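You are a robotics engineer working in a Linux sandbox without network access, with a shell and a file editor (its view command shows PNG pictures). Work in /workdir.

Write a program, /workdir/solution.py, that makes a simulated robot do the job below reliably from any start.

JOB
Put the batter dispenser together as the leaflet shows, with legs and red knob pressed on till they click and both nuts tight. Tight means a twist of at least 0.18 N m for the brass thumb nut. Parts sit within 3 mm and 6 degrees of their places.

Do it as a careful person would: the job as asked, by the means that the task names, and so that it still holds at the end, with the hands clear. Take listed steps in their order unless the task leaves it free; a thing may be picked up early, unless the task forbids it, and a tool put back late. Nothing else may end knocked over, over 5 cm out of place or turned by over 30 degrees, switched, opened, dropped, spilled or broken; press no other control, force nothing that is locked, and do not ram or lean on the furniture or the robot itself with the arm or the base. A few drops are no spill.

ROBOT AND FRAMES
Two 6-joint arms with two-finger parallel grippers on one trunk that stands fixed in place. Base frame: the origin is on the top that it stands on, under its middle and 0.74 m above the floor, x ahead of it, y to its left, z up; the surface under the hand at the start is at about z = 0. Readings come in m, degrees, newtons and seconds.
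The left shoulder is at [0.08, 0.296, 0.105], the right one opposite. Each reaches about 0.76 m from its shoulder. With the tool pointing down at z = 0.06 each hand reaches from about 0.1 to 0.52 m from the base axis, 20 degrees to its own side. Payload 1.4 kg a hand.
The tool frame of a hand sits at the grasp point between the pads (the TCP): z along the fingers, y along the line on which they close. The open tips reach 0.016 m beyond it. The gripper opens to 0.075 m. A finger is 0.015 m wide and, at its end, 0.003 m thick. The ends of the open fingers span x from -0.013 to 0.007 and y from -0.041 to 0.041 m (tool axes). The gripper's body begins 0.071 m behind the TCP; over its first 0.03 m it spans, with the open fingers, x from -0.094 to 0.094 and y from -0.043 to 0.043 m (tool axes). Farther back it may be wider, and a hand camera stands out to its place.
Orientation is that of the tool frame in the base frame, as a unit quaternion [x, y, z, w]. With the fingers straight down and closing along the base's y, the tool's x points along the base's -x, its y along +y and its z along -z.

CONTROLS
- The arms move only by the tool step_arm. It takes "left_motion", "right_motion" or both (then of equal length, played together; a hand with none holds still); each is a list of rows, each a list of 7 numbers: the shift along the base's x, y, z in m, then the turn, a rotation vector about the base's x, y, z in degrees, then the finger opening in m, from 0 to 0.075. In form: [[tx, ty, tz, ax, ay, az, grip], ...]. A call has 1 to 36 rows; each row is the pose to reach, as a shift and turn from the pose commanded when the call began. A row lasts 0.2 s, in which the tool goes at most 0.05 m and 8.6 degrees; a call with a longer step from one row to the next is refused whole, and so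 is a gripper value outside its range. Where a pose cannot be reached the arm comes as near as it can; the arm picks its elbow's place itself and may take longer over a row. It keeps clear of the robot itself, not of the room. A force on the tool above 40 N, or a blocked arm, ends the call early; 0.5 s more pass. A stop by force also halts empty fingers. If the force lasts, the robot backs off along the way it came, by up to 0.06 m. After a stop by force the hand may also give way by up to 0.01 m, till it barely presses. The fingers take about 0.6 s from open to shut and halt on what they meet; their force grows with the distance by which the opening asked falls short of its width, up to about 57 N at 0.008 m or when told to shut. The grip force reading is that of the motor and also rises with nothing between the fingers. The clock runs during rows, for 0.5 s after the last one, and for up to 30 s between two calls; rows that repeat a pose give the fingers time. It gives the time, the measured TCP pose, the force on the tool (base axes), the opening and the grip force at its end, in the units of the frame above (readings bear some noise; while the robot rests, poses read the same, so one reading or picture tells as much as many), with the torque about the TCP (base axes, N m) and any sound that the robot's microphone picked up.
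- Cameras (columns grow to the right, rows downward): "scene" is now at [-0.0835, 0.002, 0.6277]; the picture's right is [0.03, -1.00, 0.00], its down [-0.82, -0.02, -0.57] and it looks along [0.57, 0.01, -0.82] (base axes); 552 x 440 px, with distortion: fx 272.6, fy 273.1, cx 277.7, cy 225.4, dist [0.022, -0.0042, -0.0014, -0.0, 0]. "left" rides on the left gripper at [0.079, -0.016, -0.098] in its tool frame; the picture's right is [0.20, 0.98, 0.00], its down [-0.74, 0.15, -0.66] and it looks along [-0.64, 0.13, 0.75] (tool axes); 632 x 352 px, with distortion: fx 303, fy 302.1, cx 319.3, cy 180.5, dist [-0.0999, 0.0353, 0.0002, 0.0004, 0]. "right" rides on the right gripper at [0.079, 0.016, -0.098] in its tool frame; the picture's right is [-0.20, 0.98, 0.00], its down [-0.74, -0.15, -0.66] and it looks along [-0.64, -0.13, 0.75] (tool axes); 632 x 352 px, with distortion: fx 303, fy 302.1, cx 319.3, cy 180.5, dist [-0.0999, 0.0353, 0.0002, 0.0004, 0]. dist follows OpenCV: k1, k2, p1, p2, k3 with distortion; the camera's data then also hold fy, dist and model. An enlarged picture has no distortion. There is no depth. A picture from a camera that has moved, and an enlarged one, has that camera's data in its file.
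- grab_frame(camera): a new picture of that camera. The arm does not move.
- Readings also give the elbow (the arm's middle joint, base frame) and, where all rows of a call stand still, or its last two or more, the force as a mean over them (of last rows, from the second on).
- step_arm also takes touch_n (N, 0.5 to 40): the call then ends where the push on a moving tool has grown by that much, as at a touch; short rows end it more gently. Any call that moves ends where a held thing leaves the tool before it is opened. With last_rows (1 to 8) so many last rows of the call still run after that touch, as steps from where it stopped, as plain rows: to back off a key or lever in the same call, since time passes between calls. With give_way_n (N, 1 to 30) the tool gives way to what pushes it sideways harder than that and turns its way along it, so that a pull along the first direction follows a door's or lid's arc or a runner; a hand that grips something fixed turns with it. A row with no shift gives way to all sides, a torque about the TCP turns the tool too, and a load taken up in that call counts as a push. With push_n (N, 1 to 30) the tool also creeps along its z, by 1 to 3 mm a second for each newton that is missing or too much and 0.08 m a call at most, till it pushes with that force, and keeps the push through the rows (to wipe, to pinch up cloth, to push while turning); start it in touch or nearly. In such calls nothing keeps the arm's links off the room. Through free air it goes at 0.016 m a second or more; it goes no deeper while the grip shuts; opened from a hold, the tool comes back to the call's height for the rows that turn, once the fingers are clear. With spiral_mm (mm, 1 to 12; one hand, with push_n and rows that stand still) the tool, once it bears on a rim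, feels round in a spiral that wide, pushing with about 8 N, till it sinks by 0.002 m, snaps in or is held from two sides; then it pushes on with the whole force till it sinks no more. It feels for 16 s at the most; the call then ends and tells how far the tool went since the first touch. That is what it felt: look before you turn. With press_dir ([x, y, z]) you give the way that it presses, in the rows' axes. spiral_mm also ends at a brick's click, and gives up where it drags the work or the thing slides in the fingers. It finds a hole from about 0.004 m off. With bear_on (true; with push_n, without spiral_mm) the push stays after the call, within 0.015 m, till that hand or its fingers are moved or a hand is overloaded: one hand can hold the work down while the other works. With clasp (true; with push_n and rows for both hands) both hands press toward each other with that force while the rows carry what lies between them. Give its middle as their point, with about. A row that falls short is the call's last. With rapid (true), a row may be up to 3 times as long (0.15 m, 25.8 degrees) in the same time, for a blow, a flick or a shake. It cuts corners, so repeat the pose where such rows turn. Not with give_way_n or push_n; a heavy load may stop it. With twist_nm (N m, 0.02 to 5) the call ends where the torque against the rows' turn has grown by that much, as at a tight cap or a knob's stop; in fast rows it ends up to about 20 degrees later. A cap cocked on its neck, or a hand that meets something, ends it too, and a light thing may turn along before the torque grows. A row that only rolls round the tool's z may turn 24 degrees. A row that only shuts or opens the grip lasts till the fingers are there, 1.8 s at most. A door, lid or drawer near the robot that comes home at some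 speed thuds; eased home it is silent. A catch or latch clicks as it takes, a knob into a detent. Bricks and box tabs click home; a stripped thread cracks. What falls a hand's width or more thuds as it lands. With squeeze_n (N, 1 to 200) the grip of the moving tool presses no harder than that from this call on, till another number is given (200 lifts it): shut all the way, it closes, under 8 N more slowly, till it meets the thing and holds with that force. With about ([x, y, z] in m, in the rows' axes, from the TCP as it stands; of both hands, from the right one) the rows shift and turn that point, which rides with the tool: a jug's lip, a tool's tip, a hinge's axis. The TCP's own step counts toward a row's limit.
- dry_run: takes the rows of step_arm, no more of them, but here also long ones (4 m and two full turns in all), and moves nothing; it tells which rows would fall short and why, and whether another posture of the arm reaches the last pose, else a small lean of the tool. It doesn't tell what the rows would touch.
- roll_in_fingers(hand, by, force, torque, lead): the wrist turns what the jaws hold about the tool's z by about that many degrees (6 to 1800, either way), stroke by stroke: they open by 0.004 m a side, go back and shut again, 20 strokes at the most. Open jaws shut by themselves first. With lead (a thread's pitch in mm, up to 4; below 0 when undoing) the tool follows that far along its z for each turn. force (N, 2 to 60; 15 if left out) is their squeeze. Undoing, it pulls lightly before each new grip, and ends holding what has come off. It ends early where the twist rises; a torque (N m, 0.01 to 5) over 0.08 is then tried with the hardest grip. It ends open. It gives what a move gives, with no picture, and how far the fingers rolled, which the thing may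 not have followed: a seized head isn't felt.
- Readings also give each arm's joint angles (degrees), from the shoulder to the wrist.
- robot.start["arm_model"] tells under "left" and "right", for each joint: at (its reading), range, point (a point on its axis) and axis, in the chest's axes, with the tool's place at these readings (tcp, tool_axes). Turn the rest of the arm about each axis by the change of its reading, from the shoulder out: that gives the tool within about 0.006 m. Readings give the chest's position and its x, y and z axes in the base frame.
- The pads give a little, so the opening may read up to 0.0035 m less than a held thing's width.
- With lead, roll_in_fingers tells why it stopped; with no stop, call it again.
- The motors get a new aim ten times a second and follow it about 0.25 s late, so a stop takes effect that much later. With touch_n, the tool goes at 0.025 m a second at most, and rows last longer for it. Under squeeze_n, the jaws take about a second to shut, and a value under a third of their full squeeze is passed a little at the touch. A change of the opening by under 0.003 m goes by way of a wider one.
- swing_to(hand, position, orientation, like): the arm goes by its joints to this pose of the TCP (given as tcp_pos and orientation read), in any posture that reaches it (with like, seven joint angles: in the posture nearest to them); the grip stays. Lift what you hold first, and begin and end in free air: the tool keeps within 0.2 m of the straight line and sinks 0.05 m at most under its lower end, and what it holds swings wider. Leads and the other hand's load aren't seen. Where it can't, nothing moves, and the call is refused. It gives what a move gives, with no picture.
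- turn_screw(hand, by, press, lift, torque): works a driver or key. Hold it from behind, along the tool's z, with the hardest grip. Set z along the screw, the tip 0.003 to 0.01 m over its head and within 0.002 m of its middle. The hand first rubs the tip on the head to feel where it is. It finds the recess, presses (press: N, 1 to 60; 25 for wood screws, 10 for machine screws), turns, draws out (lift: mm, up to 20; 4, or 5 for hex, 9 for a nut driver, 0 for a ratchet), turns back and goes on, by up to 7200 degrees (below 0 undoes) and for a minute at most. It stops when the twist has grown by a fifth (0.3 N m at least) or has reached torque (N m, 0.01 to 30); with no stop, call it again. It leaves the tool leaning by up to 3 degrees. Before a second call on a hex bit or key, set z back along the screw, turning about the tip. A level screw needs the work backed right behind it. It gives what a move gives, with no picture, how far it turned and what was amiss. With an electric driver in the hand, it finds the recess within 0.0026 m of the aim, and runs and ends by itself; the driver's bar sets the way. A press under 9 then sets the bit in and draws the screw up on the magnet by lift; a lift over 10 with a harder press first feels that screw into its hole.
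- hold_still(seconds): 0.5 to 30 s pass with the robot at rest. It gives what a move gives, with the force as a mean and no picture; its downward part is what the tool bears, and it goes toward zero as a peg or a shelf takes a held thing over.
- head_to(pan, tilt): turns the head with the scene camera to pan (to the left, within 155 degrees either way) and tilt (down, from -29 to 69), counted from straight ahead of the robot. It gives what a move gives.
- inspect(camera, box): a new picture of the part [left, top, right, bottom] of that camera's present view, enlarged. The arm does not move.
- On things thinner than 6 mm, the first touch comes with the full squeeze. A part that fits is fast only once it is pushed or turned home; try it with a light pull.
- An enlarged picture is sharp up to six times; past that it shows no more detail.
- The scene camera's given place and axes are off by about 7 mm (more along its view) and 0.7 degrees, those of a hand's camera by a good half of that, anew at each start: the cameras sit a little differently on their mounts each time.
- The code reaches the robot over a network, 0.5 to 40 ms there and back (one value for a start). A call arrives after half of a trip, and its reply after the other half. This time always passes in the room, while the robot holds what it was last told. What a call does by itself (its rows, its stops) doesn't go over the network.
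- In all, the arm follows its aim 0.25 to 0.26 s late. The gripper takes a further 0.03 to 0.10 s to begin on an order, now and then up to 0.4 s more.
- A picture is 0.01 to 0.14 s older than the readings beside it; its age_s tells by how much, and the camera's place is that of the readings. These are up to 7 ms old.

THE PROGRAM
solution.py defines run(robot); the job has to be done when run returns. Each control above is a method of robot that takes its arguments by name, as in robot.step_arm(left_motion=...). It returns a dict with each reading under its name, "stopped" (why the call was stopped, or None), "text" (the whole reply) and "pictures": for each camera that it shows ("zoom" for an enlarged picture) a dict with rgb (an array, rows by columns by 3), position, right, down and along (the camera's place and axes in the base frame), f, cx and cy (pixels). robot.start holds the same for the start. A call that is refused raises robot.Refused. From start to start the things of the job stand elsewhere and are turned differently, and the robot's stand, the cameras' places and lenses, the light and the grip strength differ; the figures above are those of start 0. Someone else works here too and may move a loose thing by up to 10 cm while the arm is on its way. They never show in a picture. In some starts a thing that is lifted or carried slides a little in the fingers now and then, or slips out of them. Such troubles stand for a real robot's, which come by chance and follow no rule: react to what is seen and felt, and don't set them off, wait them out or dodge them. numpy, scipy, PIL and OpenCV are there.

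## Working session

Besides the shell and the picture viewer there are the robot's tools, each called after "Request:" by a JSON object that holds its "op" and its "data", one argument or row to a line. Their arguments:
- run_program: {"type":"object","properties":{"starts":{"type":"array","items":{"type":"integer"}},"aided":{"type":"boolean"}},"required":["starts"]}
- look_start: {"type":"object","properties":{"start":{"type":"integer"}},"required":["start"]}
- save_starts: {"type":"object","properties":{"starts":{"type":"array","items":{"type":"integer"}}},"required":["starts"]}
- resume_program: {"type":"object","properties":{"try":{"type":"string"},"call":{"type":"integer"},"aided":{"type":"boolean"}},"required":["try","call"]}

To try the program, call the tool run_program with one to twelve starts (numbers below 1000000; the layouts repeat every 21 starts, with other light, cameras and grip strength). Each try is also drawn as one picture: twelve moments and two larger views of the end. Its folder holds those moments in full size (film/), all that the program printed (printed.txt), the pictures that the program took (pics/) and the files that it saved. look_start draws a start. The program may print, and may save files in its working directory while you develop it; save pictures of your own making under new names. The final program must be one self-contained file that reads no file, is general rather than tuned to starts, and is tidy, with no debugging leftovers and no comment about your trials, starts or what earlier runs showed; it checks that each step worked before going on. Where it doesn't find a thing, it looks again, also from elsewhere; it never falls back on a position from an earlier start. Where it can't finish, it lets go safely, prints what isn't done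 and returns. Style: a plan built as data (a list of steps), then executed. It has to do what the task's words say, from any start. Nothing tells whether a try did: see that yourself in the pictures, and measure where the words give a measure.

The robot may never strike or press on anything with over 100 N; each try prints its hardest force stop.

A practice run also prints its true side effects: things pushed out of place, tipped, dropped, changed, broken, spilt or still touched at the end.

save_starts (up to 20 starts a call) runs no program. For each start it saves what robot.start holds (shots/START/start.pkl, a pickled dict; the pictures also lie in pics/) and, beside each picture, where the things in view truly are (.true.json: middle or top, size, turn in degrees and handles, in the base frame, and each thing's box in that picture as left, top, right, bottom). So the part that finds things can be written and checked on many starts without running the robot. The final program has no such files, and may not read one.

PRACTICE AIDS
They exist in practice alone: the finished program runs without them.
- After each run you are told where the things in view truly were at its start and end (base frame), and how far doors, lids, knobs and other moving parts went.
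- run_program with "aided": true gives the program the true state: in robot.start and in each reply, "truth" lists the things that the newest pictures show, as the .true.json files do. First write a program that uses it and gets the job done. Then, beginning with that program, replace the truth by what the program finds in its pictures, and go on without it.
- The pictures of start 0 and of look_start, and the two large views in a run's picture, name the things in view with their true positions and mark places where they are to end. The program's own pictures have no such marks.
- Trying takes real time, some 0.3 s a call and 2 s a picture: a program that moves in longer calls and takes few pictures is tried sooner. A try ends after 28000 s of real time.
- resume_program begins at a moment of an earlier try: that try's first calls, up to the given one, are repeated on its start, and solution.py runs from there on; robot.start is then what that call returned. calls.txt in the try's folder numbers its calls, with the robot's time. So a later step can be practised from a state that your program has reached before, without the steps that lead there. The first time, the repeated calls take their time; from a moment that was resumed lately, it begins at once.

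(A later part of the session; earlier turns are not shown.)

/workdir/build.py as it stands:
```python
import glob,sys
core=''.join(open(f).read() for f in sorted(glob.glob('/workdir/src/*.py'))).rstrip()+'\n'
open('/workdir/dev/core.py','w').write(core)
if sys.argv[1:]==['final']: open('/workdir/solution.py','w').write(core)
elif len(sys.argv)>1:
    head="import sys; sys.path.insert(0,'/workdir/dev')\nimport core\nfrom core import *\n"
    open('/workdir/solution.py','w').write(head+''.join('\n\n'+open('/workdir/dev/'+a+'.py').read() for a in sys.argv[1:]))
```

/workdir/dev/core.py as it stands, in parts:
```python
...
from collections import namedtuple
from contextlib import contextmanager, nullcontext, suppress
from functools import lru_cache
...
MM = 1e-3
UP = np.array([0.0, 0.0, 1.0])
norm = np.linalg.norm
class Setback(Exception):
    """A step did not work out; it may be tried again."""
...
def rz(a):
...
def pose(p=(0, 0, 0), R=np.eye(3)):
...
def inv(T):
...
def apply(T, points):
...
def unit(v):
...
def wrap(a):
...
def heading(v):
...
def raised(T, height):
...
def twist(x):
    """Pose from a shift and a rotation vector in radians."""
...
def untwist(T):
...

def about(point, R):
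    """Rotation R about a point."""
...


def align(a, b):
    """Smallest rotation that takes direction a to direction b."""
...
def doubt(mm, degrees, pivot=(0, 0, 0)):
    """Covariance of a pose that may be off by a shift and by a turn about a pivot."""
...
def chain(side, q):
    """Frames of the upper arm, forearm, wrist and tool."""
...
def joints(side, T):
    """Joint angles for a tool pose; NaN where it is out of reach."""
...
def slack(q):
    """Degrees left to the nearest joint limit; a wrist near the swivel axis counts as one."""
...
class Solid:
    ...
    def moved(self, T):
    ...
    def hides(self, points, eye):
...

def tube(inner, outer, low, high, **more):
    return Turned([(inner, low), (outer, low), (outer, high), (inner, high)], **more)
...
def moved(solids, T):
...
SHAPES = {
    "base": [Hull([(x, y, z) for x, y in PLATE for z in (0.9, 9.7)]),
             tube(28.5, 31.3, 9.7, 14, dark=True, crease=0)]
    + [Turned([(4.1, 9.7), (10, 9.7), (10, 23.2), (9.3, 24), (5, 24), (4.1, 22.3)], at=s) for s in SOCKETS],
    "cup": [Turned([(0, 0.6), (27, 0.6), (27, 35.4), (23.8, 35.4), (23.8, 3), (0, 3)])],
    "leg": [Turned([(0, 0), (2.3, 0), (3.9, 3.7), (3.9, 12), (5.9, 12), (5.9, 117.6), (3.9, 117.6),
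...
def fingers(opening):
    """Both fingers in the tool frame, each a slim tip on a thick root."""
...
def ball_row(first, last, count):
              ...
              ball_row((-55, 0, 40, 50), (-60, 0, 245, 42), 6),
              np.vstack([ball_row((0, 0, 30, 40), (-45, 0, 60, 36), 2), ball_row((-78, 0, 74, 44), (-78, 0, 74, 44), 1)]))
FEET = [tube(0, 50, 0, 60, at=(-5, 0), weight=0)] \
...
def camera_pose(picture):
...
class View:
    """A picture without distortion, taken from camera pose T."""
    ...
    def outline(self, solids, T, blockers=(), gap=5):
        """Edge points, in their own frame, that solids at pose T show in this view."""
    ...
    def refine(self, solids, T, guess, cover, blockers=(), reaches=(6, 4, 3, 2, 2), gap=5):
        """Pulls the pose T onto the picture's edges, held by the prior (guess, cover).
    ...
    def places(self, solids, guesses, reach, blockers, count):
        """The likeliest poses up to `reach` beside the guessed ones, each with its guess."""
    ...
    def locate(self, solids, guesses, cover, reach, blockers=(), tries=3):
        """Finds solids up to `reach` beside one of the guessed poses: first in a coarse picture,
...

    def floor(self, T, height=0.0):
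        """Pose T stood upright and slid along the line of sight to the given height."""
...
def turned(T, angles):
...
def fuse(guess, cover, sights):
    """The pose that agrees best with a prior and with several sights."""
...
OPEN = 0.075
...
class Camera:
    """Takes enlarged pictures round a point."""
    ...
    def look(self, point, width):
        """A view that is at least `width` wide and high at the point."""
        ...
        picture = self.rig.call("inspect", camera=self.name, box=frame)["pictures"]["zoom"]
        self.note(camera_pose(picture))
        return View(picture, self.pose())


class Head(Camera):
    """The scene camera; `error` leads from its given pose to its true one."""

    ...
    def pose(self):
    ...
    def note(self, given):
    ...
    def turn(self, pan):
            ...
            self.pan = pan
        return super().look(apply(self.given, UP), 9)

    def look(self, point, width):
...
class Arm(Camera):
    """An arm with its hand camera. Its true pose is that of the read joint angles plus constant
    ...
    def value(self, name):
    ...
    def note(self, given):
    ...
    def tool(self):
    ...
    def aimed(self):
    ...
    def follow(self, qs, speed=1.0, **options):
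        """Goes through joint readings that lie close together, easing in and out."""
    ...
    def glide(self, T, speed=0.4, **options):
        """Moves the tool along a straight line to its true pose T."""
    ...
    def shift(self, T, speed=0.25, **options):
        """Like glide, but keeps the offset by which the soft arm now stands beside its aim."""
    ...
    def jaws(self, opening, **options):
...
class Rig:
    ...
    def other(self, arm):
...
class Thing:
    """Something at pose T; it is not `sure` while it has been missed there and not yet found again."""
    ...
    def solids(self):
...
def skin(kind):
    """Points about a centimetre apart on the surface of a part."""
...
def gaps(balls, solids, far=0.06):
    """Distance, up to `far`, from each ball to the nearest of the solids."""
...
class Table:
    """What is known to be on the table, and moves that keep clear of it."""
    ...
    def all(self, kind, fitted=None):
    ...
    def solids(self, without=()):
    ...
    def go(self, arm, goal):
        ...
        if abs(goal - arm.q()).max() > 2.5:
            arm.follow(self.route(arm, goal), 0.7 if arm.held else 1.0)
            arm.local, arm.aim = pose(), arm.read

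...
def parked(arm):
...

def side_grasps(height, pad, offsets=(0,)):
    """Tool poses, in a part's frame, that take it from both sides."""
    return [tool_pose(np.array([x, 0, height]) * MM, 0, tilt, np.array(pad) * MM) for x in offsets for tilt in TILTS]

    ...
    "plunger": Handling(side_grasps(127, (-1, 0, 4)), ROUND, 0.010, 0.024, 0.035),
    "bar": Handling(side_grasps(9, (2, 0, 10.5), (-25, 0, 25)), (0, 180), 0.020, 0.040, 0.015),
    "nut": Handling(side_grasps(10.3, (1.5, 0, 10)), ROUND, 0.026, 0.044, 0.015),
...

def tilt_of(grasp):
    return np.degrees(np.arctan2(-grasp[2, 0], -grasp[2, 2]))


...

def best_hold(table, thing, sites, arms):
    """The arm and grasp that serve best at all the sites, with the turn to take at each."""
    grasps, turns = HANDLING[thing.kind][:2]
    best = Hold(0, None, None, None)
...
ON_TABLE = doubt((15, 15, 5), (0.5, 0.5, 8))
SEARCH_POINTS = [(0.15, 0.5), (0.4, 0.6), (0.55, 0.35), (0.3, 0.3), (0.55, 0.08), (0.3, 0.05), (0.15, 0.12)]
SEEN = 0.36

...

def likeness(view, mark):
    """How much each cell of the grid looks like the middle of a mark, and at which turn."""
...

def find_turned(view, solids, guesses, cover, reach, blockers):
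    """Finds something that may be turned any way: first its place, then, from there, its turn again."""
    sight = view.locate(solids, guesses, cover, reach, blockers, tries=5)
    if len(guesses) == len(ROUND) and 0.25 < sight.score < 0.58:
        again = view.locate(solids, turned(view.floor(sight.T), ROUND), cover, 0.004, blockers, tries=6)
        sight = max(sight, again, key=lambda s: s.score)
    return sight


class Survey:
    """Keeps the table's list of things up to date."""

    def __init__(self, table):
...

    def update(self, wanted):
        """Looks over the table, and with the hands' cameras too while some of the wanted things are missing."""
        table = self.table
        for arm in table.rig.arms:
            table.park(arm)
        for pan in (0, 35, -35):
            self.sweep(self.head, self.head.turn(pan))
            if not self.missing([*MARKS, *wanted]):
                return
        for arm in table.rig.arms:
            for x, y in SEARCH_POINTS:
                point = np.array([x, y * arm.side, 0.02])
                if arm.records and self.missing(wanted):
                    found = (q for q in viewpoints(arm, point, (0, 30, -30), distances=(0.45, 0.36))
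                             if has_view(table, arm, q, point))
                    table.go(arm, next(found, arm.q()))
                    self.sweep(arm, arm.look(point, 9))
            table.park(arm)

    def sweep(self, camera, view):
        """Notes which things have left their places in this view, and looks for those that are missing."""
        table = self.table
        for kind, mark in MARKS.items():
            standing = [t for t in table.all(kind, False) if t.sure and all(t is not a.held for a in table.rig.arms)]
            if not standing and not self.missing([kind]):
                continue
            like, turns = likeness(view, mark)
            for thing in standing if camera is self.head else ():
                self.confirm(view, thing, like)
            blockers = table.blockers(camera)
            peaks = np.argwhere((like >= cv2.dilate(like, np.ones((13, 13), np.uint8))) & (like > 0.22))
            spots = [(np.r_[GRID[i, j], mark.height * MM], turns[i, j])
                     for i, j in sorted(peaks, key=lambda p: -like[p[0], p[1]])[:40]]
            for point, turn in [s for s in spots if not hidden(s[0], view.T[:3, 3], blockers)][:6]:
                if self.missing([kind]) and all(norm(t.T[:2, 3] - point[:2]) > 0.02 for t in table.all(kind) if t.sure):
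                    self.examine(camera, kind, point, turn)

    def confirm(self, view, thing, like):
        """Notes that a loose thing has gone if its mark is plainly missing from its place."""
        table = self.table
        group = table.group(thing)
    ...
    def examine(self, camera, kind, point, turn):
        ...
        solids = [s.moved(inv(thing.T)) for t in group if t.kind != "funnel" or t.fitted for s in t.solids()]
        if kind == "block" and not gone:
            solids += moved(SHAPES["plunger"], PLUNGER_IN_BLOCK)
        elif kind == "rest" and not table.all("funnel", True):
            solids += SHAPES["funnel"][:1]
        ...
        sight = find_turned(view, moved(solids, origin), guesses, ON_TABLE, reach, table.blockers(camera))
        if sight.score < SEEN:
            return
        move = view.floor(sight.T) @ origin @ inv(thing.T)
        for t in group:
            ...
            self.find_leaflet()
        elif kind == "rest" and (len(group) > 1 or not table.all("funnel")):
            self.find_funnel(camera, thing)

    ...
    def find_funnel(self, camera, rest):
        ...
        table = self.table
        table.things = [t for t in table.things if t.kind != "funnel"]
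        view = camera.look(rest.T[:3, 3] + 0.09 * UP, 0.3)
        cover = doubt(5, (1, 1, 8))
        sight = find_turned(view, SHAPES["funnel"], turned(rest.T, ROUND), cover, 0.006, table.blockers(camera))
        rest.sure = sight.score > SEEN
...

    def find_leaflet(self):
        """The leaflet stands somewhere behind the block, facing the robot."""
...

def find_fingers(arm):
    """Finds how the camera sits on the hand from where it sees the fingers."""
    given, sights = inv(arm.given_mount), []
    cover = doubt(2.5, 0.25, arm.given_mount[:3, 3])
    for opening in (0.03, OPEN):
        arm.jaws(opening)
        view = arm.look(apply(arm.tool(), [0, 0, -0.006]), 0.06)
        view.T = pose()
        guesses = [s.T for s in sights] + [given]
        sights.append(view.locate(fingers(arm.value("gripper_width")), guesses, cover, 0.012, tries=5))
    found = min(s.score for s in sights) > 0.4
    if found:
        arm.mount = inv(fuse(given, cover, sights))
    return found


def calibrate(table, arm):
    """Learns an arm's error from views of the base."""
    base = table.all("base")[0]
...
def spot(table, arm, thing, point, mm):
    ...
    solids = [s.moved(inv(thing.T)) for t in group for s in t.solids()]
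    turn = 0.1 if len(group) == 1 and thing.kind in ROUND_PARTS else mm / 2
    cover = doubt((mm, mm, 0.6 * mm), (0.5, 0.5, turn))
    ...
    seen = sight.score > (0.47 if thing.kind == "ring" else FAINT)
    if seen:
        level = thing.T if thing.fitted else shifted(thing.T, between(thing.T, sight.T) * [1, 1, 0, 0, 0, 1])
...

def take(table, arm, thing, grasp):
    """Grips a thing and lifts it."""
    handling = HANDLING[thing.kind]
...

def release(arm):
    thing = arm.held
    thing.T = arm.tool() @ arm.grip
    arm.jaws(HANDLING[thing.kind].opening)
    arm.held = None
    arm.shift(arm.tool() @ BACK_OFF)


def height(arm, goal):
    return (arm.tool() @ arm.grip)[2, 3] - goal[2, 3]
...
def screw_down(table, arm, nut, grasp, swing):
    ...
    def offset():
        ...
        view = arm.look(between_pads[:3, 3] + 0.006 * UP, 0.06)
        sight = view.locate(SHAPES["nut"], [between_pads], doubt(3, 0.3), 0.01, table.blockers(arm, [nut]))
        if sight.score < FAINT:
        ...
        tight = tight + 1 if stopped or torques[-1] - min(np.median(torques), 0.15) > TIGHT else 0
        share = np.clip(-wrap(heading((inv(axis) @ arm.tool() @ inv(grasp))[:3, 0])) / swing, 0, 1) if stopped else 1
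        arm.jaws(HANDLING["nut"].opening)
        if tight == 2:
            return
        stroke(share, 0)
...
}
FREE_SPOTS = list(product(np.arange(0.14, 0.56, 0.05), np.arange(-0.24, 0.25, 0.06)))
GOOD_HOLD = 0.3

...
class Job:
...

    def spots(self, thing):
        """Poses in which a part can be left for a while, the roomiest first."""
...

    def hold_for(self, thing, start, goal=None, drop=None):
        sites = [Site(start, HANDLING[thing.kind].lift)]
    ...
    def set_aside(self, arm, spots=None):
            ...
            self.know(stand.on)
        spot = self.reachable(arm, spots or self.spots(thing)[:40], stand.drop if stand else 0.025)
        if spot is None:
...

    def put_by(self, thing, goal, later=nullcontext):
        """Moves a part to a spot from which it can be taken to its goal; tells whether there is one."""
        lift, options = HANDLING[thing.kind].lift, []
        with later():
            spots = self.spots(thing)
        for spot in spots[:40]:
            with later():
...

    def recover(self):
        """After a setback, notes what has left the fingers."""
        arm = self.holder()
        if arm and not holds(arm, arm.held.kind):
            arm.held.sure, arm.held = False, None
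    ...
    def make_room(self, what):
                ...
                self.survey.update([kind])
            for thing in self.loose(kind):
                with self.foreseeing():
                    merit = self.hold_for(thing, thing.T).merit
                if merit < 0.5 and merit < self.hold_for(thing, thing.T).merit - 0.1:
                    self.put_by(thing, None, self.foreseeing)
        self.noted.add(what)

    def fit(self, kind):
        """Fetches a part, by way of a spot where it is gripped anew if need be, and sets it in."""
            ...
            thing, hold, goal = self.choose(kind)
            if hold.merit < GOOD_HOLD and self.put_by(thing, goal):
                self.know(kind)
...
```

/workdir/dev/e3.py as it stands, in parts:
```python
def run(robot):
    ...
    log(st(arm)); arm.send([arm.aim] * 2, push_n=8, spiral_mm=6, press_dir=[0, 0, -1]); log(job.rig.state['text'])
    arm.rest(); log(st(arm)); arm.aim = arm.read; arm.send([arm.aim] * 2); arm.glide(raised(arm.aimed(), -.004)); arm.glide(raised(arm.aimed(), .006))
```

View /workdir/v/b.png

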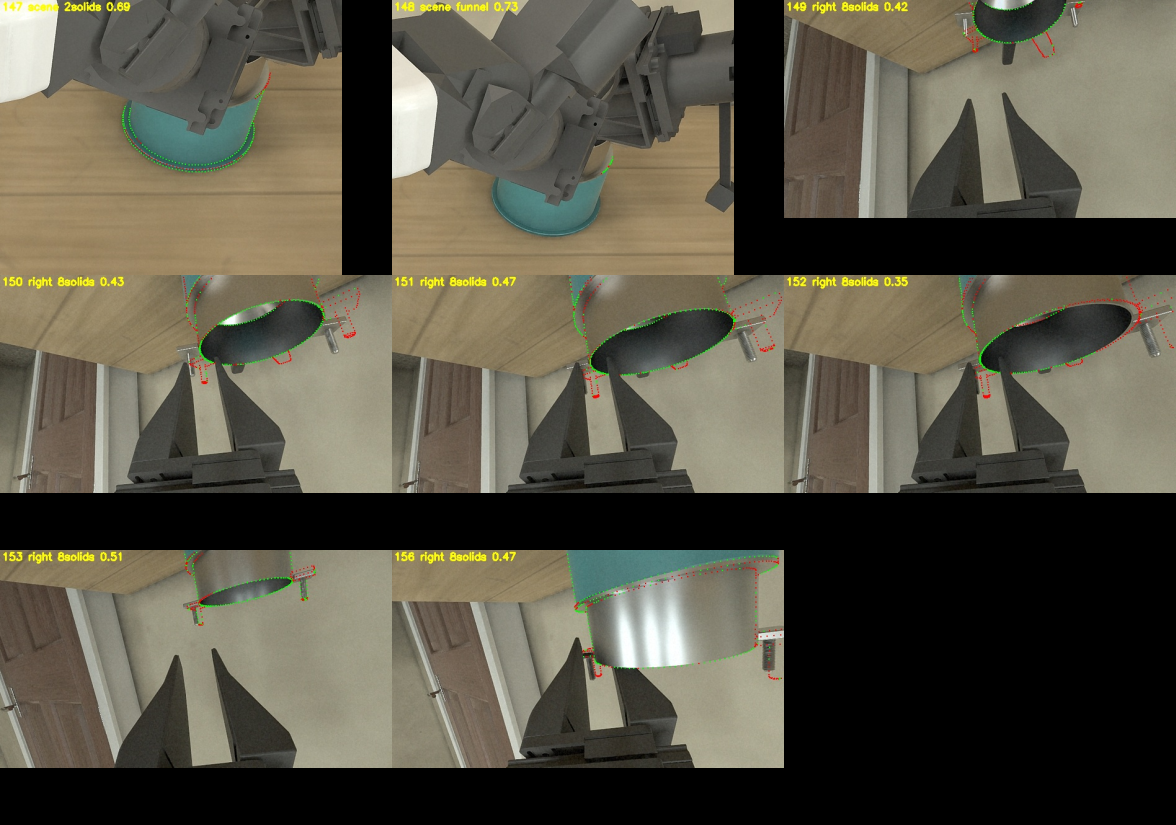

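View /workdir/v/a.png

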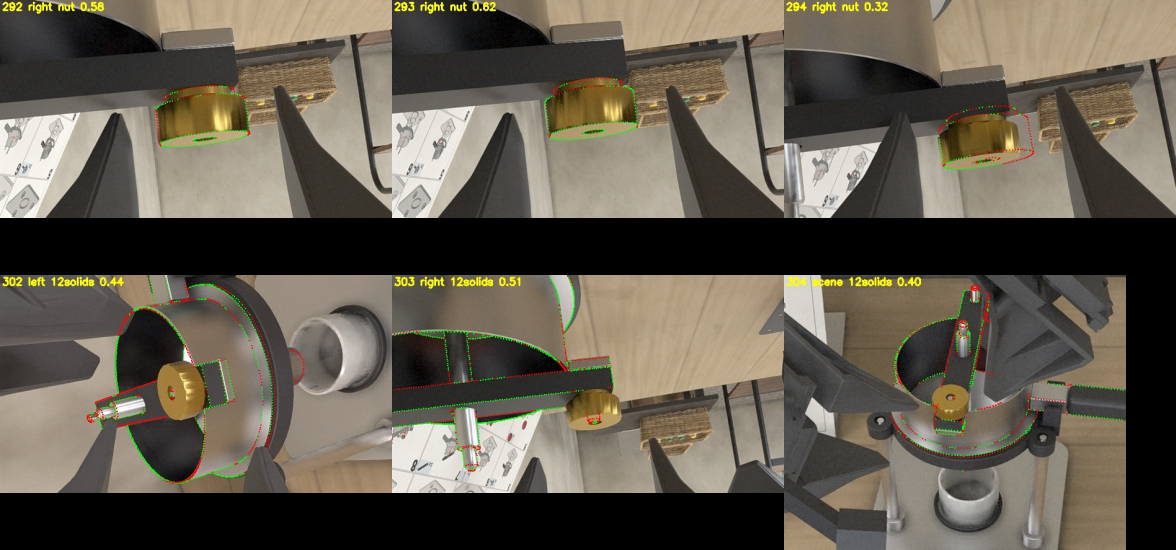

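```bash
cd /workdir && cat dev/ed.py; python3 - <<'EOF'
import glob,re,collections
H=collections.defaultdict(list)
for d in glob.glob('/workdir/runs/029_*')+glob.glob('/workdir/runs/031_*'):
    for l in open(d+'/log.txt'):
        if 'STEP 1 ' in l: break
        m=re.search(r'see (\d+) scene (\w+) ([\d.]+) (\d+)',l)
        if m and .25<float(m[3])<.56: H[m[2]].append(f"{d[-9:].replace('_start','s')}#{m[1]}:{m[3][1:]}")
for k,v in H.items(): print(k,' '.join(sorted(v,key=lambda s:s[-2:])))
EOF
```

```text
def sub(f,a,b,n=1):
    import glob
    f=glob.glob('/workdir/src/'+f+'*')[0] if '/' not in f else '/workdir/'+f
    s=open(f).read(); assert a in s,(f,a); open(f,'w').write(s.replace(a,b,n))
def swap(f,first,last,new):
    """replace from `first` up to (not including) `last`"""
    import glob
    f=glob.glob('/workdir/src/'+f+'*')[0] if '/' not in f else '/workdir/'+f
    s=open(f).read(); i=s.index(first); j=s.index(last,i+1) if last else len(s); open(f,'w').write(s[:i]+new+s[j:])
1solids 1s24#010:.45 29s4#010:.48 29s4#011:.48 29s8#010:.48 29s8#011:.48 29s3#009:.49 29s5#010:.49 29s7#010:.49 29s0#010:.50 29s4#009:.51 29s6#009:.51 29s8#009:.51 29s7#011:.51 29s9#010:.51 1s15#012:.51 29s7#009:.52 29s0#009:.53 29s5#009:.53 1s10#011:.53 1s11#011:.53 29s3#010:.54 29s0#011:.54 1s18#011:.54 1s20#019:.54 29s2#010:.55 29s6#010:.55 29s9#009:.55 1s15#011:.55
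grp5 29s2#001:.53
base 29s2#021:.53 29s2#033:.53
7solids 29s8#006:.43
```

```bash
cd /workdir/dev && cat > p1.py <<'EOF'
from ed import *
swap('10','def about(','def align(','')
# vision helpers
sub('30','''    def floor(self, T, height=0.0):''','''    def depths(self, T, step):
        """Pose T, and the same a step nearer to the camera and a step farther from it."""
        return [pose(k * step * unit(T[:3, 3] - self.T[:3, 3])) @ T for k in (0, -1, 1)]

    def floor(self, T, height=0.0):''')
swap('75','def find_fingers','def calibrate','''def find_fingers(arm):
    """Finds how the camera sits on the hand from where it sees the fingers."""
    given, cover, shots = inv(arm.given_mount), doubt(2.5, 0.25, arm.given_mount[:3, 3]), []
    for opening in (0.03, OPEN):
        arm.jaws(opening)
        view = arm.look(apply(arm.tool(), [0, 0, -0.006]), 0.06)
        view.T = pose()
        shots.append((view, fingers(arm.value("gripper_width"))))
    first = [view.locate(solids, view.depths(given, 0.004), cover, 0.012, tries=6) for view, solids in shots]
    start = max(first, key=lambda s: s.score).T
    sights = [view.refine(solids, start, given, cover) for view, solids in shots]
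    found = min(s.score for s in sights) > 0.42
    if found:
        arm.mount = inv(fuse(given, cover, sights))
    return found


''')
# survey
sub('70','''SEARCH_POINTS = [(0.15, 0.5), (0.4, 0.6), (0.55, 0.35), (0.3, 0.3), (0.55, 0.08), (0.3, 0.05), (0.15, 0.12)]
SEEN = 0.36''','''SEARCH_POINTS = [(0.15, 0.55), (0.35, 0.6), (0.55, 0.35), (0.3, 0.3), (0.55, 0.08), (0.3, 0.05), (0.15, 0.12)]
SEEN, FOUND = 0.36, 0.42''')
swap('70','def likeness','    low, high','''def bare_table(view, blockers):
    """The table's colour, from the free spots nearest to its middle; None if the view shows too few."""
    points = np.pad(GRID[::8, ::8].reshape(-1, 2), ((0, 0), (0, 1)), constant_values=MM)
    colours, away = from_above(view, 0)[::8, ::8].reshape(-1, 3), points - [0.32, 0, 0]
    free = ~np.isnan(colours[:, 0]) & (abs(away) < [0.3, 0.65, 1]).all(1)
    for s in blockers:
        free[free] = ~s.hides(points[free], view.T[:3, 3])
    nearest = np.argsort(norm(away[free], axis=1))[:free.sum() // 2]
    return np.median(colours[free][nearest], axis=0) if len(nearest) > 15 else None


def likeness(view, mark, bare):
    """How much each cell of the grid looks like the middle of a mark, and at which turn."""
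    colours = from_above(view, mark.height * MM) - bare
''')
swap('70','def find_turned','class Survey','''def find_turned(view, solids, guesses, cover, reach, blockers):
    """Finds something that may be turned any way: first its place, then, from there, its turn again.
    Returns None if it is not there, or too much of it is hidden to tell."""
    sight = view.locate(solids, guesses, cover, reach, blockers, tries=5)
    if len(guesses) == len(ROUND) and 0.25 < sight.score < 0.58:
        again = view.locate(solids, turned(view.floor(sight.T), ROUND), cover, 0.004, blockers, tries=6)
        sight = max(sight, again, key=lambda s: s.score)
    shown, whole = (len(view.outline(solids, sight.T, b).point) for b in (blockers, ()))
    return sight if sight.score > FOUND and shown > 0.45 * whole else None


''')
swap('70','    def update(self, wanted)','    def confirm','''    def update(self, wanted):
        """Looks over the table, and with the hands' cameras too while some of the wanted things are missing."""
        table = self.table
        ready = [arm for arm in table.rig.arms if arm.records]
        for arm in ready:
            if self.missing(wanted):
                self.sweep(arm, arm.whole())
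        if ready and not self.missing(wanted):
            return
        for arm in table.rig.arms:
            table.park(arm)
        for pan in (0, 35, -35):
            self.sweep(self.head, self.head.turn(pan))
            if not self.missing([*MARKS, *wanted]):
                return
        for arm in ready:
            for x, y in SEARCH_POINTS:
                point = np.array([x, y * arm.side, 0.02])
                found = (q for q in viewpoints(arm, point, (0, 30, -30, 60, -60), (0, 35, -35), (0.45, 0.36, 0.28))
                         if has_view(table, arm, q, point))
                q = next(found, None) if self.missing(wanted) else None
                if q is not None:
                    table.go(arm, q)
                    self.sweep(arm, arm.whole())
            table.park(arm)

    def sweep(self, camera, view):
        """Notes which things have left their places in this view, and looks for those that are missing."""
        table = self.table
        bare = bare_table(view, table.blockers(camera))
        for kind, mark in MARKS.items():
            standing = [t for t in table.all(kind, False) if t.sure and all(t is not a.held for a in table.rig.arms)]
            if bare is None or not (standing and camera is self.head or self.missing([kind])):
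                continue
            like, turns = likeness(view, mark, bare)
            for thing in standing if camera is self.head else ():
                self.confirm(view, thing, like)
            blockers = table.blockers(camera)
            peaks = np.argwhere((like >= cv2.dilate(like, np.ones((13, 13), np.uint8))) & (like > 0.22))
            spots = [(np.r_[GRID[i, j], mark.height * MM], turns[i, j])
                     for i, j in sorted(peaks, key=lambda p: -like[p[0], p[1]])[:40]]
            for point, turn in [s for s in spots if not hidden(s[0], view.T[:3, 3], blockers)][:6]:
                if self.missing([kind]) and all(norm(t.T[:2, 3] - point[:2]) > 0.02 for t in table.all(kind) if t.sure):
                    self.examine(camera, kind, point, turn)

''')
sub('70','''        if sight.score < SEEN:
            return
        move''','''        if not sight:
            return
        move''')
sub('70','''        table.things = [t for t in table.things if t.kind != "funnel"]
        view = camera.look(rest.T[:3, 3] + 0.09 * UP, 0.3)''','''        view = camera.look(rest.T[:3, 3] + 0.09 * UP, 0.3)''')
swap('70','        sight = find_turned(view, SHAPES["funnel"]','    def find_leaflet','''        blockers = table.blockers(camera, table.all("funnel"))
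        sight = find_turned(view, SHAPES["funnel"], turned(rest.T, ROUND), cover, 0.006, blockers)
        if sight:
            table.things = [t for t in table.things if t.kind != "funnel"]
            table.things.append(Thing("funnel", pose(rest.T[:3, 3], rz(heading(sight.T[:3, 0])))))
        else:
            table.miss(rest)

''')
sub('40','''        self.note(camera_pose(picture))
        return View(picture, self.pose())
''','''        self.note(camera_pose(picture))
        return View(picture, self.pose())

    def whole(self):
        return Camera.look(self, apply(self.pose(), UP), 9)
''')
sub('40','return super().look(apply(self.given, UP), 9)','return self.whole()')
sub('40','''np.vstack([ball_row((0, 0, 30, 40), (-45, 0, 60, 36), 2), ball_row((-78, 0, 74, 44), (-78, 0, 74, 44), 1)]))''','') if 0 else 0
sub('20','''np.vstack([ball_row((0, 0, 30, 40), (-45, 0, 60, 36), 2), ball_row((-78, 0, 74, 44), (-78, 0, 74, 44), 1)]))''','''np.array([(0, 0, 30, 40), (-45, 0, 60, 36), (-78, 0, 74, 44)]) * MM)''')
sub('50','''            arm.follow(self.route(arm, goal), 0.7 if arm.held else 1.0)
''','''            arm.aim = arm.read
            arm.follow(self.route(arm, goal), 0.7 if arm.held else 1.0)
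''')
sub('60','(-25, 0, 25)','(-55, -25, 0, 25)')
# spot
swap('80','    turn = 0.1 if','    if seen:','''    round_, first = len(group) == 1 and thing.kind in ROUND_PARTS, mm > 5
    cover = doubt((mm, mm, 0.6 * mm), (0.5, 0.5, 0.1 if round_ else mm / 2))
    guesses = turned(thing.T, (0, -8, 8, -16, 16) if first and thing.kind not in ROUND_PARTS else (0,))
    sight = view.locate(solids, guesses, cover, 3 * mm * MM, table.blockers(arm, group), 5)
    seen = sight.score > (0.47 if first and thing.kind == "ring" else FAINT)
''')
sub('80','''view.locate(SHAPES["nut"], [between_pads], doubt(3, 0.3), 0.01, table.blockers(arm, [nut]))''','''view.locate(SHAPES["nut"], view.depths(between_pads, 0.005), doubt(3, 0.3), 0.01,
                            table.blockers(arm, [nut]), 5)''')
sub('80','''        share = np.clip(-wrap(heading((inv(axis) @ arm.tool() @ inv(grasp))[:3, 0])) / swing, 0, 1) if stopped else 1
''','''        share, now = 1, arm.aimed() @ inv(grasp)
        if stopped:
            share = np.clip(-wrap(heading((inv(axis) @ now)[:3, 0])) / swing, 0, 1)
            axis = pose(now[:3, 3] - share * drift + 1.5 * MM * UP, axis[:3, :3])
''')
# spots
sub('90','''FREE_SPOTS =''','''# Poses, on a stand, in which a part can be left for a while. The bar is taken from there with a leaning hand.
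PERCHES = {
    ("funnel", "rest"): turned(pose(), range(0, 360, 15)),
    ("leg", "block"): LEGS_IN_BLOCK,
    ("plunger", "block"): [PLUNGER_IN_BLOCK],
    ("bar", "block"): [T for x in (-0.06, 0, 0.06) for T in turned(pose([x, 0, 0.022]), range(30, 151, 20))],
    ("bar", "rest"): [T @ pose([0, 0.025, 0.074]) for T in turned(pose(), range(0, 360, 20))],
}
FREE_SPOTS =''')
swap('90','    def spots(self','    def hold_for','''    def built(self):
        """The dispenser as it will stand, up to the plunger."""
        base = self.table.all("base")[0].T
        return [Thing(kind, base @ T, True) for kind in ("leg", "ring", "funnel", "plunger") for T in places(kind)]

    def spots(self, thing):
        """Poses in which a part can be left for a while: the roomiest on the table, then those on stands."""
        table = self.table

        def roomy(poses, others):
            points = np.array([apply(T, skin(thing.kind)) for T in poses])
            room = gaps(np.pad(points, ((0, 0), (0, 0), (0, 1))), others + FEET).min(1)
            order = np.argsort(-room - table.random.uniform(0, 0.01, len(room)))
            return [poses[i] for i in order if room[i] > 0.02][:30]

        found = []
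        if thing.kind not in STANDS:
            yaws = (0,) if thing.kind in ROUND_PARTS else (0, 45, 90, 135)
            found = roomy([pose([x, y, 0], rz(yaw)) for x, y in FREE_SPOTS for yaw in yaws],
                          table.solids([thing]) + [s for t in self.built() for s in t.solids()])
        for stand in table.things:
            if stand.sure and (thing.kind, stand.kind) in PERCHES:
                found += roomy([stand.T @ T for T in PERCHES[thing.kind, stand.kind]], table.solids([thing, stand]))
        return found

    @contextmanager
    def foreseeing(self):
        """For the time being, the table holds the dispenser as it will stand."""
        now, built = self.table.things, self.built()
        self.table.things = [t for t in now if all(t.kind != part.kind for part in built)] + built
        yield
        self.table.things = now

''')
sub('90','spots or self.spots(thing)[:40]','spots or self.spots(thing)')
sub('90','''        with later():
            spots = self.spots(thing)
        for spot in spots[:40]:''','''        for spot in self.spots(thing):''')
sub('90','if merit < 0.5 and merit < self.hold_for(thing, thing.T).merit - 0.1:','if merit < min(0.8, self.hold_for(thing, thing.T).merit - 0.2):')
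EOF
python3 p1.py && cd .. && python3 build.py hook full && python3 tools/names.py | grep -v "unused local"
```

```text
unused globals ['THREAD', '_', 'run']
unused methods []
long lines [] lines 2067
```

```bash
cd /workdir/dev && cat > p2.py <<'EOF'
from ed import *
sub('70','''        if kind == "block" and not gone:
            solids += moved(SHAPES["plunger"], PLUNGER_IN_BLOCK)
        elif kind == "rest" and not table.all("funnel", True):''','''        laden = kind == "rest" and (len(group) > 1 or not table.all("funnel"))
        if kind == "block" and not gone:
            solids += moved(SHAPES["plunger"], PLUNGER_IN_BLOCK)
        elif laden:''')
sub('70','''        elif kind == "rest" and (len(group) > 1 or not table.all("funnel")):
            self.find_funnel''','''        elif laden:
            self.find_funnel''')
EOF
python3 p2.py; cd ..; python3 build.py hook full; cd dev; cat > mklay.py <<'EOF'
from u import *
L={}
for n in LAYOUTS: L[n]=surveylog(n)[1]
L[3].append(('nut',pose([.116,-.367,0])))
j=[('dispenser base',(.298,.247,.012),-86),('drip cup',(.23,.627,.018),0),('carrier ring',(.067,.452,.014),77),('batter funnel',(.44,-.009,.07),-119),('valve plunger',(.427,.479,.078),-65),('guide bar',(.18,.035,.005),-80),('dispenser leg',(.366,.61,.075),-65),('dispenser leg',(.387,.566,.075),-65),('dispenser leg',(.407,.523,.075),-65),('brass thumb nut',(.085,-.106,.007),0),('brass thumb nut',(.241,-.075,.007),0),('red plunger knob',(.16,-.145,.013),0),('drying block',(.397,.544,.011),-65),('funnel rest',(.462,.029,.038),-109),('dispenser leaflet',(.579,.55,.133),-90)]
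L[20]=[truepose(dict(name=a,centre=b,yaw=c)) for a,b,c in j]
for n,v in L.items():
    v[:]=[(k,pose(T[:3,3]*[1,1,0] if k not in ('leg','plunger') else T[:3,3],T[:3,:3])) for k,T in v]
    if len(v)!=15: print(n,[k for k,_ in v])
pickle.dump(L,open('layouts.pkl','wb'))
EOF
python3 mklay.py; cat > plansim.py <<'EOF'
# plansim.py [route] layout[:dyaw[:dx:dy]] ... : the plan without a robot or pictures
from u import *
import core,io,contextlib
LAY=pickle.load(open('/workdir/dev/layouts.pkl','rb'))
ROUTE='route' in sys.argv
EV=[]
class Robot:
    class Refused(Exception): pass
    def __init__(s): s.start=pickle.load(open('/workdir/shots/0/start.pkl','rb'))
def send(arm,poses,openings=None,**k):
    for T in poses:
        if slack(joints(arm.side,T))<-.5: arm.barred.append(joints(arm.side,T)); raise Setback('limit')
    arm.read=arm.aim=poses[-1]
    if openings is not None: arm.opening=openings[-1]
    arm.rig.heard+='snap'; return False
Arm.send=send
if not ROUTE:
    Table.route=lambda s,arm,goal:[goal]
    Arm.follow=lambda arm,qs,*a,**k: (_ for _ in ()).throw(Setback('nan')) if np.isnan(qs).any() else send(arm,[chain(arm.side,qs[-1])[3]])
    core.post_watcher=lambda *a:[]
core.spot=lambda *a:True; core.holds=lambda *a:True; core.anchored=lambda *a:[]
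def meas(t,arm,l): arm.held.T=arm.tool()@arm.grip; return True
core.measure=meas; core.find_standing=lambda t,th,l:th.T
def sure(s,*a):
    for t in s.table.things: t.sure=True
Survey.glance=sure; Survey.update=sure
core.screw_down=lambda t,arm,nut,g,sw: EV.append(f'sw{arm.name[0]}{sw:.0f}') if sw<70 else 0
def press(arm,goal,seat): arm.glide(goal@inv(arm.grip)); return True
core.press=press
_fetch=Job.fetch
def fetch(j,th,h): EV.append(f"{th.kind[:3]}:{h.arm.name[0]}{tilt_of(h.grasp):.0f}"+(f"({h.merit:.1f})" if h.merit<.6 else '')) if (h.merit<.6 or PB) else 0; _fetch(j,th,h)
Job.fetch=fetch; PB=0
_pb=Job.put_by
def pb(j,th,*a):
    global PB; PB=1; r=_pb(j,th,*a); PB=0; EV.append(('^' if th.kind=='bar' and th.T[2,3]>.01 else '>') if r else f'{th.kind[:3]}X'); return r
Job.put_by=pb
def make(spec):
    n,dy,dx,dyy=(list(map(float,spec.split(':')))+[0]*3)[:4]
    job=Job(Robot()); tb=job.table; tb.things=[Thing(k,T,k=='base') for k,T in LAY[int(n)]]
    b=tb.all('base')[0]; b.T=pose([dx,dyy,0])@b.T@pose([0,.01,0],rz(dy))@pose([0,-.01,0])
    for a in job.rig.arms: a.read=a.aim=chain(a.side,parked(a))[3]; a.records=[1]
    return job
if __name__=='__main__':
  for spec in [a for a in sys.argv[1:] if a!='route']:
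    job=make(spec); EV.clear(); t0=time.time(); res='ok'; out=io.StringIO()
    with contextlib.redirect_stdout(out):
        for i,step in enumerate(PLAN):
            if not carry_out(job,step): res=f'FAIL{i}'; break
    msgs=sorted({l.split(': ')[-1][:40] for l in out.getvalue().splitlines()})
    print(spec,res,' '.join(EV[:14]),msgs or '',f'{time.time()-t0:.0f}s',flush=True)
EOF
export OMP_NUM_THREADS=1 OPENBLAS_NUM_THREADS=1; (python3 plansim.py 0 1 2 3 4 5 6 7 8 9 > /tmp/a.txt 2>&1 & python3 plansim.py 10 11 12 14 15 16 17 18 19 20 > /tmp/b.txt 2>&1; wait); cat /tmp/a.txt /tmp/b.txt
```

```text
0 ok bar:r34 >  24s
1 ok kno:r-24 >  28s
2 ok fun:r34 >  25s
3 FAIL9 bar:l45 > barX barX barX barX barX barX ['no way to carry the bar'] 102s
4 ok fun:r49 >  25s
5 ok   23s
6 ok bar:r20 >  24s
7 ok nut:l49(0.5) swl36  23s
8 ok   23s
9 ok fun:r60 > bar:r45(0.5)  29s
10 ok nut:r12 > bar:r12 >  23s
11 ok   19s
12 ok   26s
14 ok   26s
15 ok fun:r54 >  26s
16 ok bar:r40(0.5)  27s
17 ok fun:r40 >  28s
18 ok   25s
19 ok fun:r45 > bar:r45 ^  35s
20 ok   21s
```

```bash
cd /workdir/dev && cat > t3.py <<'EOF'
from plansim import *
job=make(sys.argv[1])
for step in PLAN[:9]: carry_out(job,step)
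tb=job.table; bar=job.loose('bar')[0]; goal=job.goals('bar')[0]; H=HANDLING['bar']
def show(nm,arm,s):
    m=rate(tb,arm,bar,s,H.grasps,H.turns).max(1).reshape(4,-1)
    if m.max()>0: print(' ',nm,arm.name,' | '.join(' '.join(f'{v:.1f}' if v>0 else '.' for v in row[6:]) for row in m))
for arm in job.rig.arms: show('goal',arm,Site(goal,.056))
sp=job.spots(bar); print(len(sp),[round(T[2,3],3) for T in sp])
for T in sp:
    if .01<T[2,3]<.03: show(f'{T[:3,3]} {heading(T[:3,0]):.0f}',job.rig.arms[0],Site(T,.015))
EOF
python3 t3.py 3
```

```text
  goal left . . . . . 1.0 1.0 | . . . . . 0.5 0.9 | . . . . . . 0.9 | . . . . . . .
69 [np.float64(0.0), np.float64(0.0), np.float64(0.0), np.float64(0.0), np.float64(0.0), np.float64(0.0), np.float64(0.0), np.float64(0.0), np.float64(0.0), np.float64(0.0), np.float64(0.0), np.float64(0.0), np.float64(0.0), np.float64(0.0), np.float64(0.0), np.float64(0.0), np.float64(0.0), np.float64(0.0), np.float64(0.0), np.float64(0.0), np.float64(0.0), np.float64(0.0), np.float64(0.0), np.float64(0.0), np.float64(0.0), np.float64(0.0), np.float64(0.0), np.float64(0.0), np.float64(0.0), np.float64(0.0), np.float64(0.074), np.float64(0.074), np.float64(0.074), np.float64(0.074), np.float64(0.074), np.float64(0.074), np.float64(0.074), np.float64(0.074), np.float64(0.074), np.float64(0.074), np.float64(0.074), np.float64(0.074), np.float64(0.074), np.float64(0.074), np.float64(0.074), np.float64(0.074), np.float64(0.074), np.float64(0.074), np.float64(0.022), np.float64(0.022), np.float64(0.022), np.float64(0.022), np.float64(0.022), np.float64(0.022), np.float64(0.022), np.float64(0.022), np.float64(0.022), np.float64(0.022), np.float64(0.022), np.float64(0.022), np.float64(0.022), np.float64(0.022), np.float64(0.022), np.float64(0.022), np.float64(0.022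), np.float64(0.022), np.float64(0.022), np.float64(0.022), np.float64(0.022)]
  [0.44 0.04 0.02] -65 left 1.1 1.1 1.1 1.0 1.0 . . | 1.1 1.1 1.1 1.0 1.0 . . | 1.1 1.1 1.1 1.0 1.0 . . | 1.1 1.1 1.0 1.0 1.0 . .
  [0.44 0.04 0.02] 55 left . . . . . . . | . . . . . . . | . . . . . . . | . . . . . . .
  [0.45 0.1  0.02] -65 left 1.1 1.1 1.1 1.0 1.0 . . | 1.1 1.1 1.1 1.0 1.0 . . | 1.1 1.1 1.1 1.0 1.0 . . | 1.1 1.1 1.0 1.0 1.0 . .
  [0.45 0.1  0.02] 55 left . . . . . . . | 0.4 0.1 . . . . . | 0.8 0.6 0.3 0.1 . . . | 1.1 1.0 0.8 0.4 . . .
  [ 0.44 -0.02  0.02] -65 left 1.1 1.1 1.1 1.0 1.0 . . | 1.1 1.1 1.1 1.0 1.0 . . | 1.1 1.1 1.1 1.0 1.0 . . | 1.1 1.1 1.0 1.0 1.0 . .
  [ 0.44 -0.02  0.02] -45 left 1.1 1.1 1.1 1.0 1.0 . . | 1.1 1.1 1.1 1.0 1.0 . . | 1.1 1.1 1.1 1.0 1.0 . . | 1.1 1.1 1.0 1.0 1.0 . .
  [0.44 0.04 0.02] -45 left 1.1 1.1 1.1 1.0 1.0 . . | 1.1 1.1 1.1 1.0 1.0 . . | 1.1 1.1 1.1 1.0 1.0 . . | 1.1 1.1 1.0 1.0 1.0 . .
  [0.45 0.1  0.02] -45 left 1.1 1.1 1.1 1.0 1.0 . . | 1.1 1.1 1.1 1.0 1.0 . . | 1.1 1.1 1.1 1.0 1.0 . . | 1.1 1.1 1.0 1.0 1.0 . .
  [0.44 0.04 0.02] 35 left 1.0 0.2 . 0.1 . . . | 1.1 1.0 0.4 . . . . | 1.1 1.0 1.0 0.9 0.3 . . | 1.1 1.0 1.0 1.0 1.0 . .
  [ 0.44 -0.02  0.02] 35 left . . . . . . . | . . . . . . . | . . . . . . . | 0.5 0.3 . . . . .
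  [ 0.44 -0.02  0.02] -25 left 1.1 1.1 1.1 1.0 1.0 . . | 1.1 1.1 1.1 1.0 1.0 . . | 1.1 1.1 1.1 1.0 1.0 . . | 1.1 1.1 1.0 1.0 1.0 . .
  [0.45 0.1  0.02] 35 left 1.1 1.1 1.1 1.0 0.9 . . | 1.1 1.1 1.1 1.0 1.0 . . | 1.1 1.1 1.1 1.0 1.0 . . | 1.1 1.0 1.0 1.0 1.0 . .
  [0.44 0.04 0.02] -25 left 1.1 1.1 1.1 1.0 1.0 . . | 1.1 1.1 1.1 1.0 1.0 . . | 1.1 1.1 1.1 1.0 1.0 . . | 1.1 1.1 1.0 1.0 1.0 . .
  [0.44 0.04 0.02] 15 left 1.1 1.1 1.1 1.0 1.0 . . | 1.1 1.1 1.1 1.0 1.0 . . | 1.1 1.1 1.1 1.0 1.0 . . | 1.1 1.1 1.0 1.0 1.0 . .
  [ 0.44 -0.02  0.02] 15 left 0.2 0.1 0.1 0.5 1.0 . . | 0.5 0.4 0.4 0.4 0.4 . . | 0.7 0.7 0.7 0.7 0.3 . . | 1.1 0.9 0.9 0.9 0.5 . .
  [ 0.44 -0.02  0.02] -5 left 1.1 1.1 1.1 1.0 1.0 . . | 1.1 1.1 1.1 1.0 1.0 . . | 1.1 1.1 1.1 1.0 1.0 . . | 1.1 1.1 1.0 1.0 1.0 . .
  [0.44 0.04 0.02] -5 left 1.1 1.1 1.1 1.0 1.0 . . | 1.1 1.1 1.1 1.0 1.0 . . | 1.1 1.1 1.1 1.0 1.0 . . | 1.1 1.1 1.0 1.0 1.0 . .
  [0.45 0.1  0.02] 15 left 1.1 1.1 1.1 1.0 1.0 . . | 1.1 1.1 1.1 1.0 1.0 . . | 1.1 1.1 1.1 1.0 1.0 . . | 1.1 1.1 1.0 1.0 1.0 . .
  [0.45 0.1  0.02] -25 left 1.1 1.1 1.1 1.0 0.9 . . | 1.1 1.1 1.1 1.0 1.0 . . | 1.1 1.1 1.1 1.0 1.0 . . | 1.1 1.1 1.0 1.0 1.0 . .
  [0.45 0.1  0.02] -5 left 1.1 1.1 1.1 1.0 1.0 . . | 1.1 1.1 1.1 1.0 1.0 . . | 1.1 1.1 1.1 1.0 1.0 . . | 1.1 1.1 1.0 1.0 1.0 . .
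```

```bash
cd /workdir/dev && cat > p3.py <<'EOF'
from ed import *
sub('60','''def side_grasps(height, pad, offsets=(0,)):''','''def side_grasps(height, pad, offsets=(0,), tilts=TILTS):''')
sub('60','for x in offsets for tilt in TILTS]','for x in offsets for tilt in tilts]')
sub('60','''

def tilt_of''','''# Grasps near the ends of the bar, for passing it from hand to hand.
GIVING = side_grasps(9, (2, 0, 10.5), (-55,), (20, 28, 34, 40, 45))
TAKING = side_grasps(6, (2, 0, 8), (-55, -25), (49, 54, 60, 68, 76))


def tilt_of''')
sub('60','''def best_hold(table, thing, sites, arms):''','''def best_hold(table, thing, sites, arms, grasps=None):''')
sub('60','''    grasps, turns = HANDLING[thing.kind][:2]''','''    grasps, turns = grasps or HANDLING[thing.kind].grasps, HANDLING[thing.kind].turns''')
swap('80','def take(','def release','''def grip(table, arm, thing, grasp):
    arm.jaws(0.0)
    if not holds(arm, thing.kind):
        arm.jaws(HANDLING[thing.kind].opening)
        arm.shift(arm.tool() @ BACK_OFF)
        raise table.miss(thing)
    off = untwist(inv(arm.tool()) @ thing.T @ grasp)
    arm.held, arm.grip = thing, twist(off * [1, 0, 1, 0, 1, 0]) @ inv(grasp)


def take_over(table, giver, hold):
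    """Takes a part out of the other hand."""
    thing, grasp = giver.held, pose(R=rz(hold.turns[0])) @ hold.grasp
    thing.T, giver.held = giver.tool() @ giver.grip, None
    try:
        hover(table, hold.arm, thing, grasp)
        close_in(table, hold.arm, thing, grasp)
        grip(table, hold.arm, thing, grasp)
    except Setback:
        giver.held, thing.sure = thing, True
        raise
    let_go(giver, thing.kind)


def let_go(arm, kind):
    arm.jaws(HANDLING[kind].opening)
    arm.held = None
    arm.shift(arm.tool() @ BACK_OFF)


''')
swap('80','def release','def height','''def release(arm):
    arm.held.T = arm.tool() @ arm.grip
    let_go(arm, arm.held.kind)


''')
sub('80','''        arm.jaws(HANDLING[thing.kind].opening)
        arm.shift(arm.tool() @ BACK_OFF)
        raise''','''        let_go(arm, thing.kind)
        raise''')
sub('90','''            arm.jaws(HANDLING["nut"].opening)
            arm.shift(arm.tool() @ BACK_OFF)
''','''            let_go(arm, "nut")
''')
sub('90','''        take(table, arm, thing, grasp)
''','''        grip(table, arm, thing, grasp)
        arm.shift(raised(arm.tool(), HANDLING[thing.kind].lift + 0.006))
''')
swap('90','# Poses, on a stand','GOOD_HOLD','''PERCHES = {"funnel": turned(pose(), range(0, 360, 15)), "leg": LEGS_IN_BLOCK, "plunger": [PLUNGER_IN_BLOCK]}
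FREE_SPOTS = list(product(np.arange(0.14, 0.56, 0.05), np.arange(-0.24, 0.25, 0.06)))
MEETINGS = [pose(p, rz(yaw)) for p in product((0.24, 0.32, 0.4), (-0.16, -0.08, 0, 0.08, 0.16), (0.13, 0.19, 0.25))
            for yaw in (70, 90, 110)]
''')
swap('90','    def spots(self','    @contextmanager','''    def roomy(self, thing, poses, others):
        """The poses, at most 30, in which a part has most room."""
        points = np.array([apply(T, skin(thing.kind)) for T in poses])
        room = gaps(np.pad(points, ((0, 0), (0, 0), (0, 1))), others + FEET).min(1)
        order = np.argsort(-room - self.table.random.uniform(0, 0.01, len(room)))
        return [poses[i] for i in order if room[i] > 0.02][:30]

    def spots(self, thing):
        """Poses in which a part can be left for a while, on its stand or else on the table."""
        table = self.table
        if thing.kind in STANDS:
            stand = table.all(STANDS[thing.kind].on)[0]
            return self.roomy(thing, [stand.T @ T for T in PERCHES[thing.kind]], table.solids([thing, stand]))
        yaws = (0,) if thing.kind in ROUND_PARTS else (0, 45, 90, 135)
        others = table.solids([thing]) + [s for t in self.built() for s in t.solids()]
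        return self.roomy(thing, [pose([x, y, 0], rz(yaw)) for x, y in FREE_SPOTS for yaw in yaws], others)

''')
swap('90','    def put_by','    def recover','''    def put_by(self, thing, onward):
        """Moves a part to a spot that suits what comes next, as rated by `onward`; tells whether there is one."""
        lift, options = HANDLING[thing.kind].lift, []
        for spot in self.spots(thing):
            merit = onward(spot)
            if merit > 0:
                hold = self.hold_for(thing, thing.T, spot, lift)
                options.append((min(hold.merit, merit), hold, spot))
                if options[-1][0] > 0.6:
                    break
        merit, hold, spot = max(options, key=lambda o: o[0], default=(0, None, None))
        if merit > 0:
            self.fetch(thing, hold)
            if thing.kind in STANDS:
                spot = min(self.spots(thing), key=lambda T: norm(T - spot), default=spot)
            self.set_aside(hold.arm, [spot])
        return merit > 0

    def hand_over(self, bar, goal):
        """Gets the bar into a hand that leans farther than it could over the table, by way of the other hand."""
        table, end = self.table, Site(goal, SEATS["bar"].drop)
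        taker = best_hold(table, bar, [end], self.rig.arms, TAKING).arm or self.rig.arms[0]
        giver = self.rig.other(taker)

        def giving(*poses):
            return best_hold(table, bar, [Site(T, 0.02) for T in poses], [giver], GIVING)

        def taking(T):
            return best_hold(table, bar, [Site(T, 0.02), end], [taker], TAKING)

        meeting = max(self.roomy(bar, MEETINGS, table.solids([bar])),
                      key=lambda T: min(giving(T).merit, taking(T).merit))
        if taking(meeting).arm and giving(bar.T, meeting).merit < GOOD_HOLD:
            self.put_by(bar, lambda T: giving(T, meeting).merit)
        hold = giving(bar.T, meeting)
        if not hold.arm or not taking(meeting).arm:
            raise Setback("no way to carry the bar")
        self.fetch(bar, hold)
        table.reach(giver, meeting @ pose(R=rz(hold.turns[1])) @ hold.grasp)
        hold = taking(giver.tool() @ giver.grip)
        if not hold.arm:
            raise Setback("no way to take the bar over")
        take_over(table, giver, hold)
        table.park(giver)

''')
swap('90','''            for thing in self.loose(kind):
                with''','        self.noted.add(what)','''            for thing in self.loose(kind):
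                def later(T):
                    with self.foreseeing():
                        return self.hold_for(thing, T).merit

                if later(thing.T) < min(0.8, self.hold_for(thing, thing.T).merit - 0.2):
                    self.put_by(thing, later)
''')
swap('90','''            if hold.merit < GOOD_HOLD and self.put_by''','        arm = self.holder()\n        self.know()','''            if hold.merit < GOOD_HOLD and self.put_by(thing, lambda T: self.hold_for(thing, T, goal).merit):
                self.know(kind)
                thing, hold, goal = self.choose(kind)
            if hold.merit < GOOD_HOLD and kind == "bar":
                self.hand_over(thing, goal)
            elif hold.arm:
                self.fetch(thing, hold)
            else:
                raise Setback(f"no way to carry the {kind}")
''')
sub('10','contextmanager, nullcontext, suppress','contextmanager, suppress')
sub('dev/plansim.py',"def make(spec)","""_to=core.take_over
def to(t,g,h): EV.append(f"HO:{h.arm.name[0]}{tilt_of(h.grasp):.0f}({h.merit:.1f})"); _to(t,g,h)
core.take_over=to
def make(spec)""")
EOF
python3 p3.py; cd ..; python3 build.py hook full; python3 tools/names.py | grep -v "unused local"; cd dev; export OMP_NUM_THREADS=1 OPENBLAS_NUM_THREADS=1; (python3 plansim.py route 3  > /tmp/a.txt 2>&1 & python3 plansim.py route 19 > /tmp/b.txt 2>&1; wait); cat /tmp/a.txt /tmp/b.txt
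```

```text
unused globals ['THREAD', '_', 'run']
unused methods []
long lines [] lines 2108
3 ok bar:l45 > barX HO:l60(1.0) nut:r-12(0.2) >  103s
19 ok fun:r49 > bar:r45 > bar:r49(0.5)  63s
```

```bash
cd /workdir/dev
export OMP_NUM_THREADS=1 OPENBLAS_NUM_THREADS=1; A=""; B=""; for n in 0 1 2 3 4 5 6 7 8 9; do A="$A $n:70 $n:160 $n:250"; done; for n in 10 11 12 14 15 16 17 18 19 20; do B="$B $n:70 $n:160 $n:250"; done; (python3 plansim.py $A > /tmp/a.txt 2>&1 & python3 plansim.py $B > /tmp/b.txt 2>&1; wait); cat /tmp/a.txt /tmp/b.txt
```

```text
Still running in the background as job /tmp/bash_jobs.1000/26bb6d22e0f9 (pid 6644).
```

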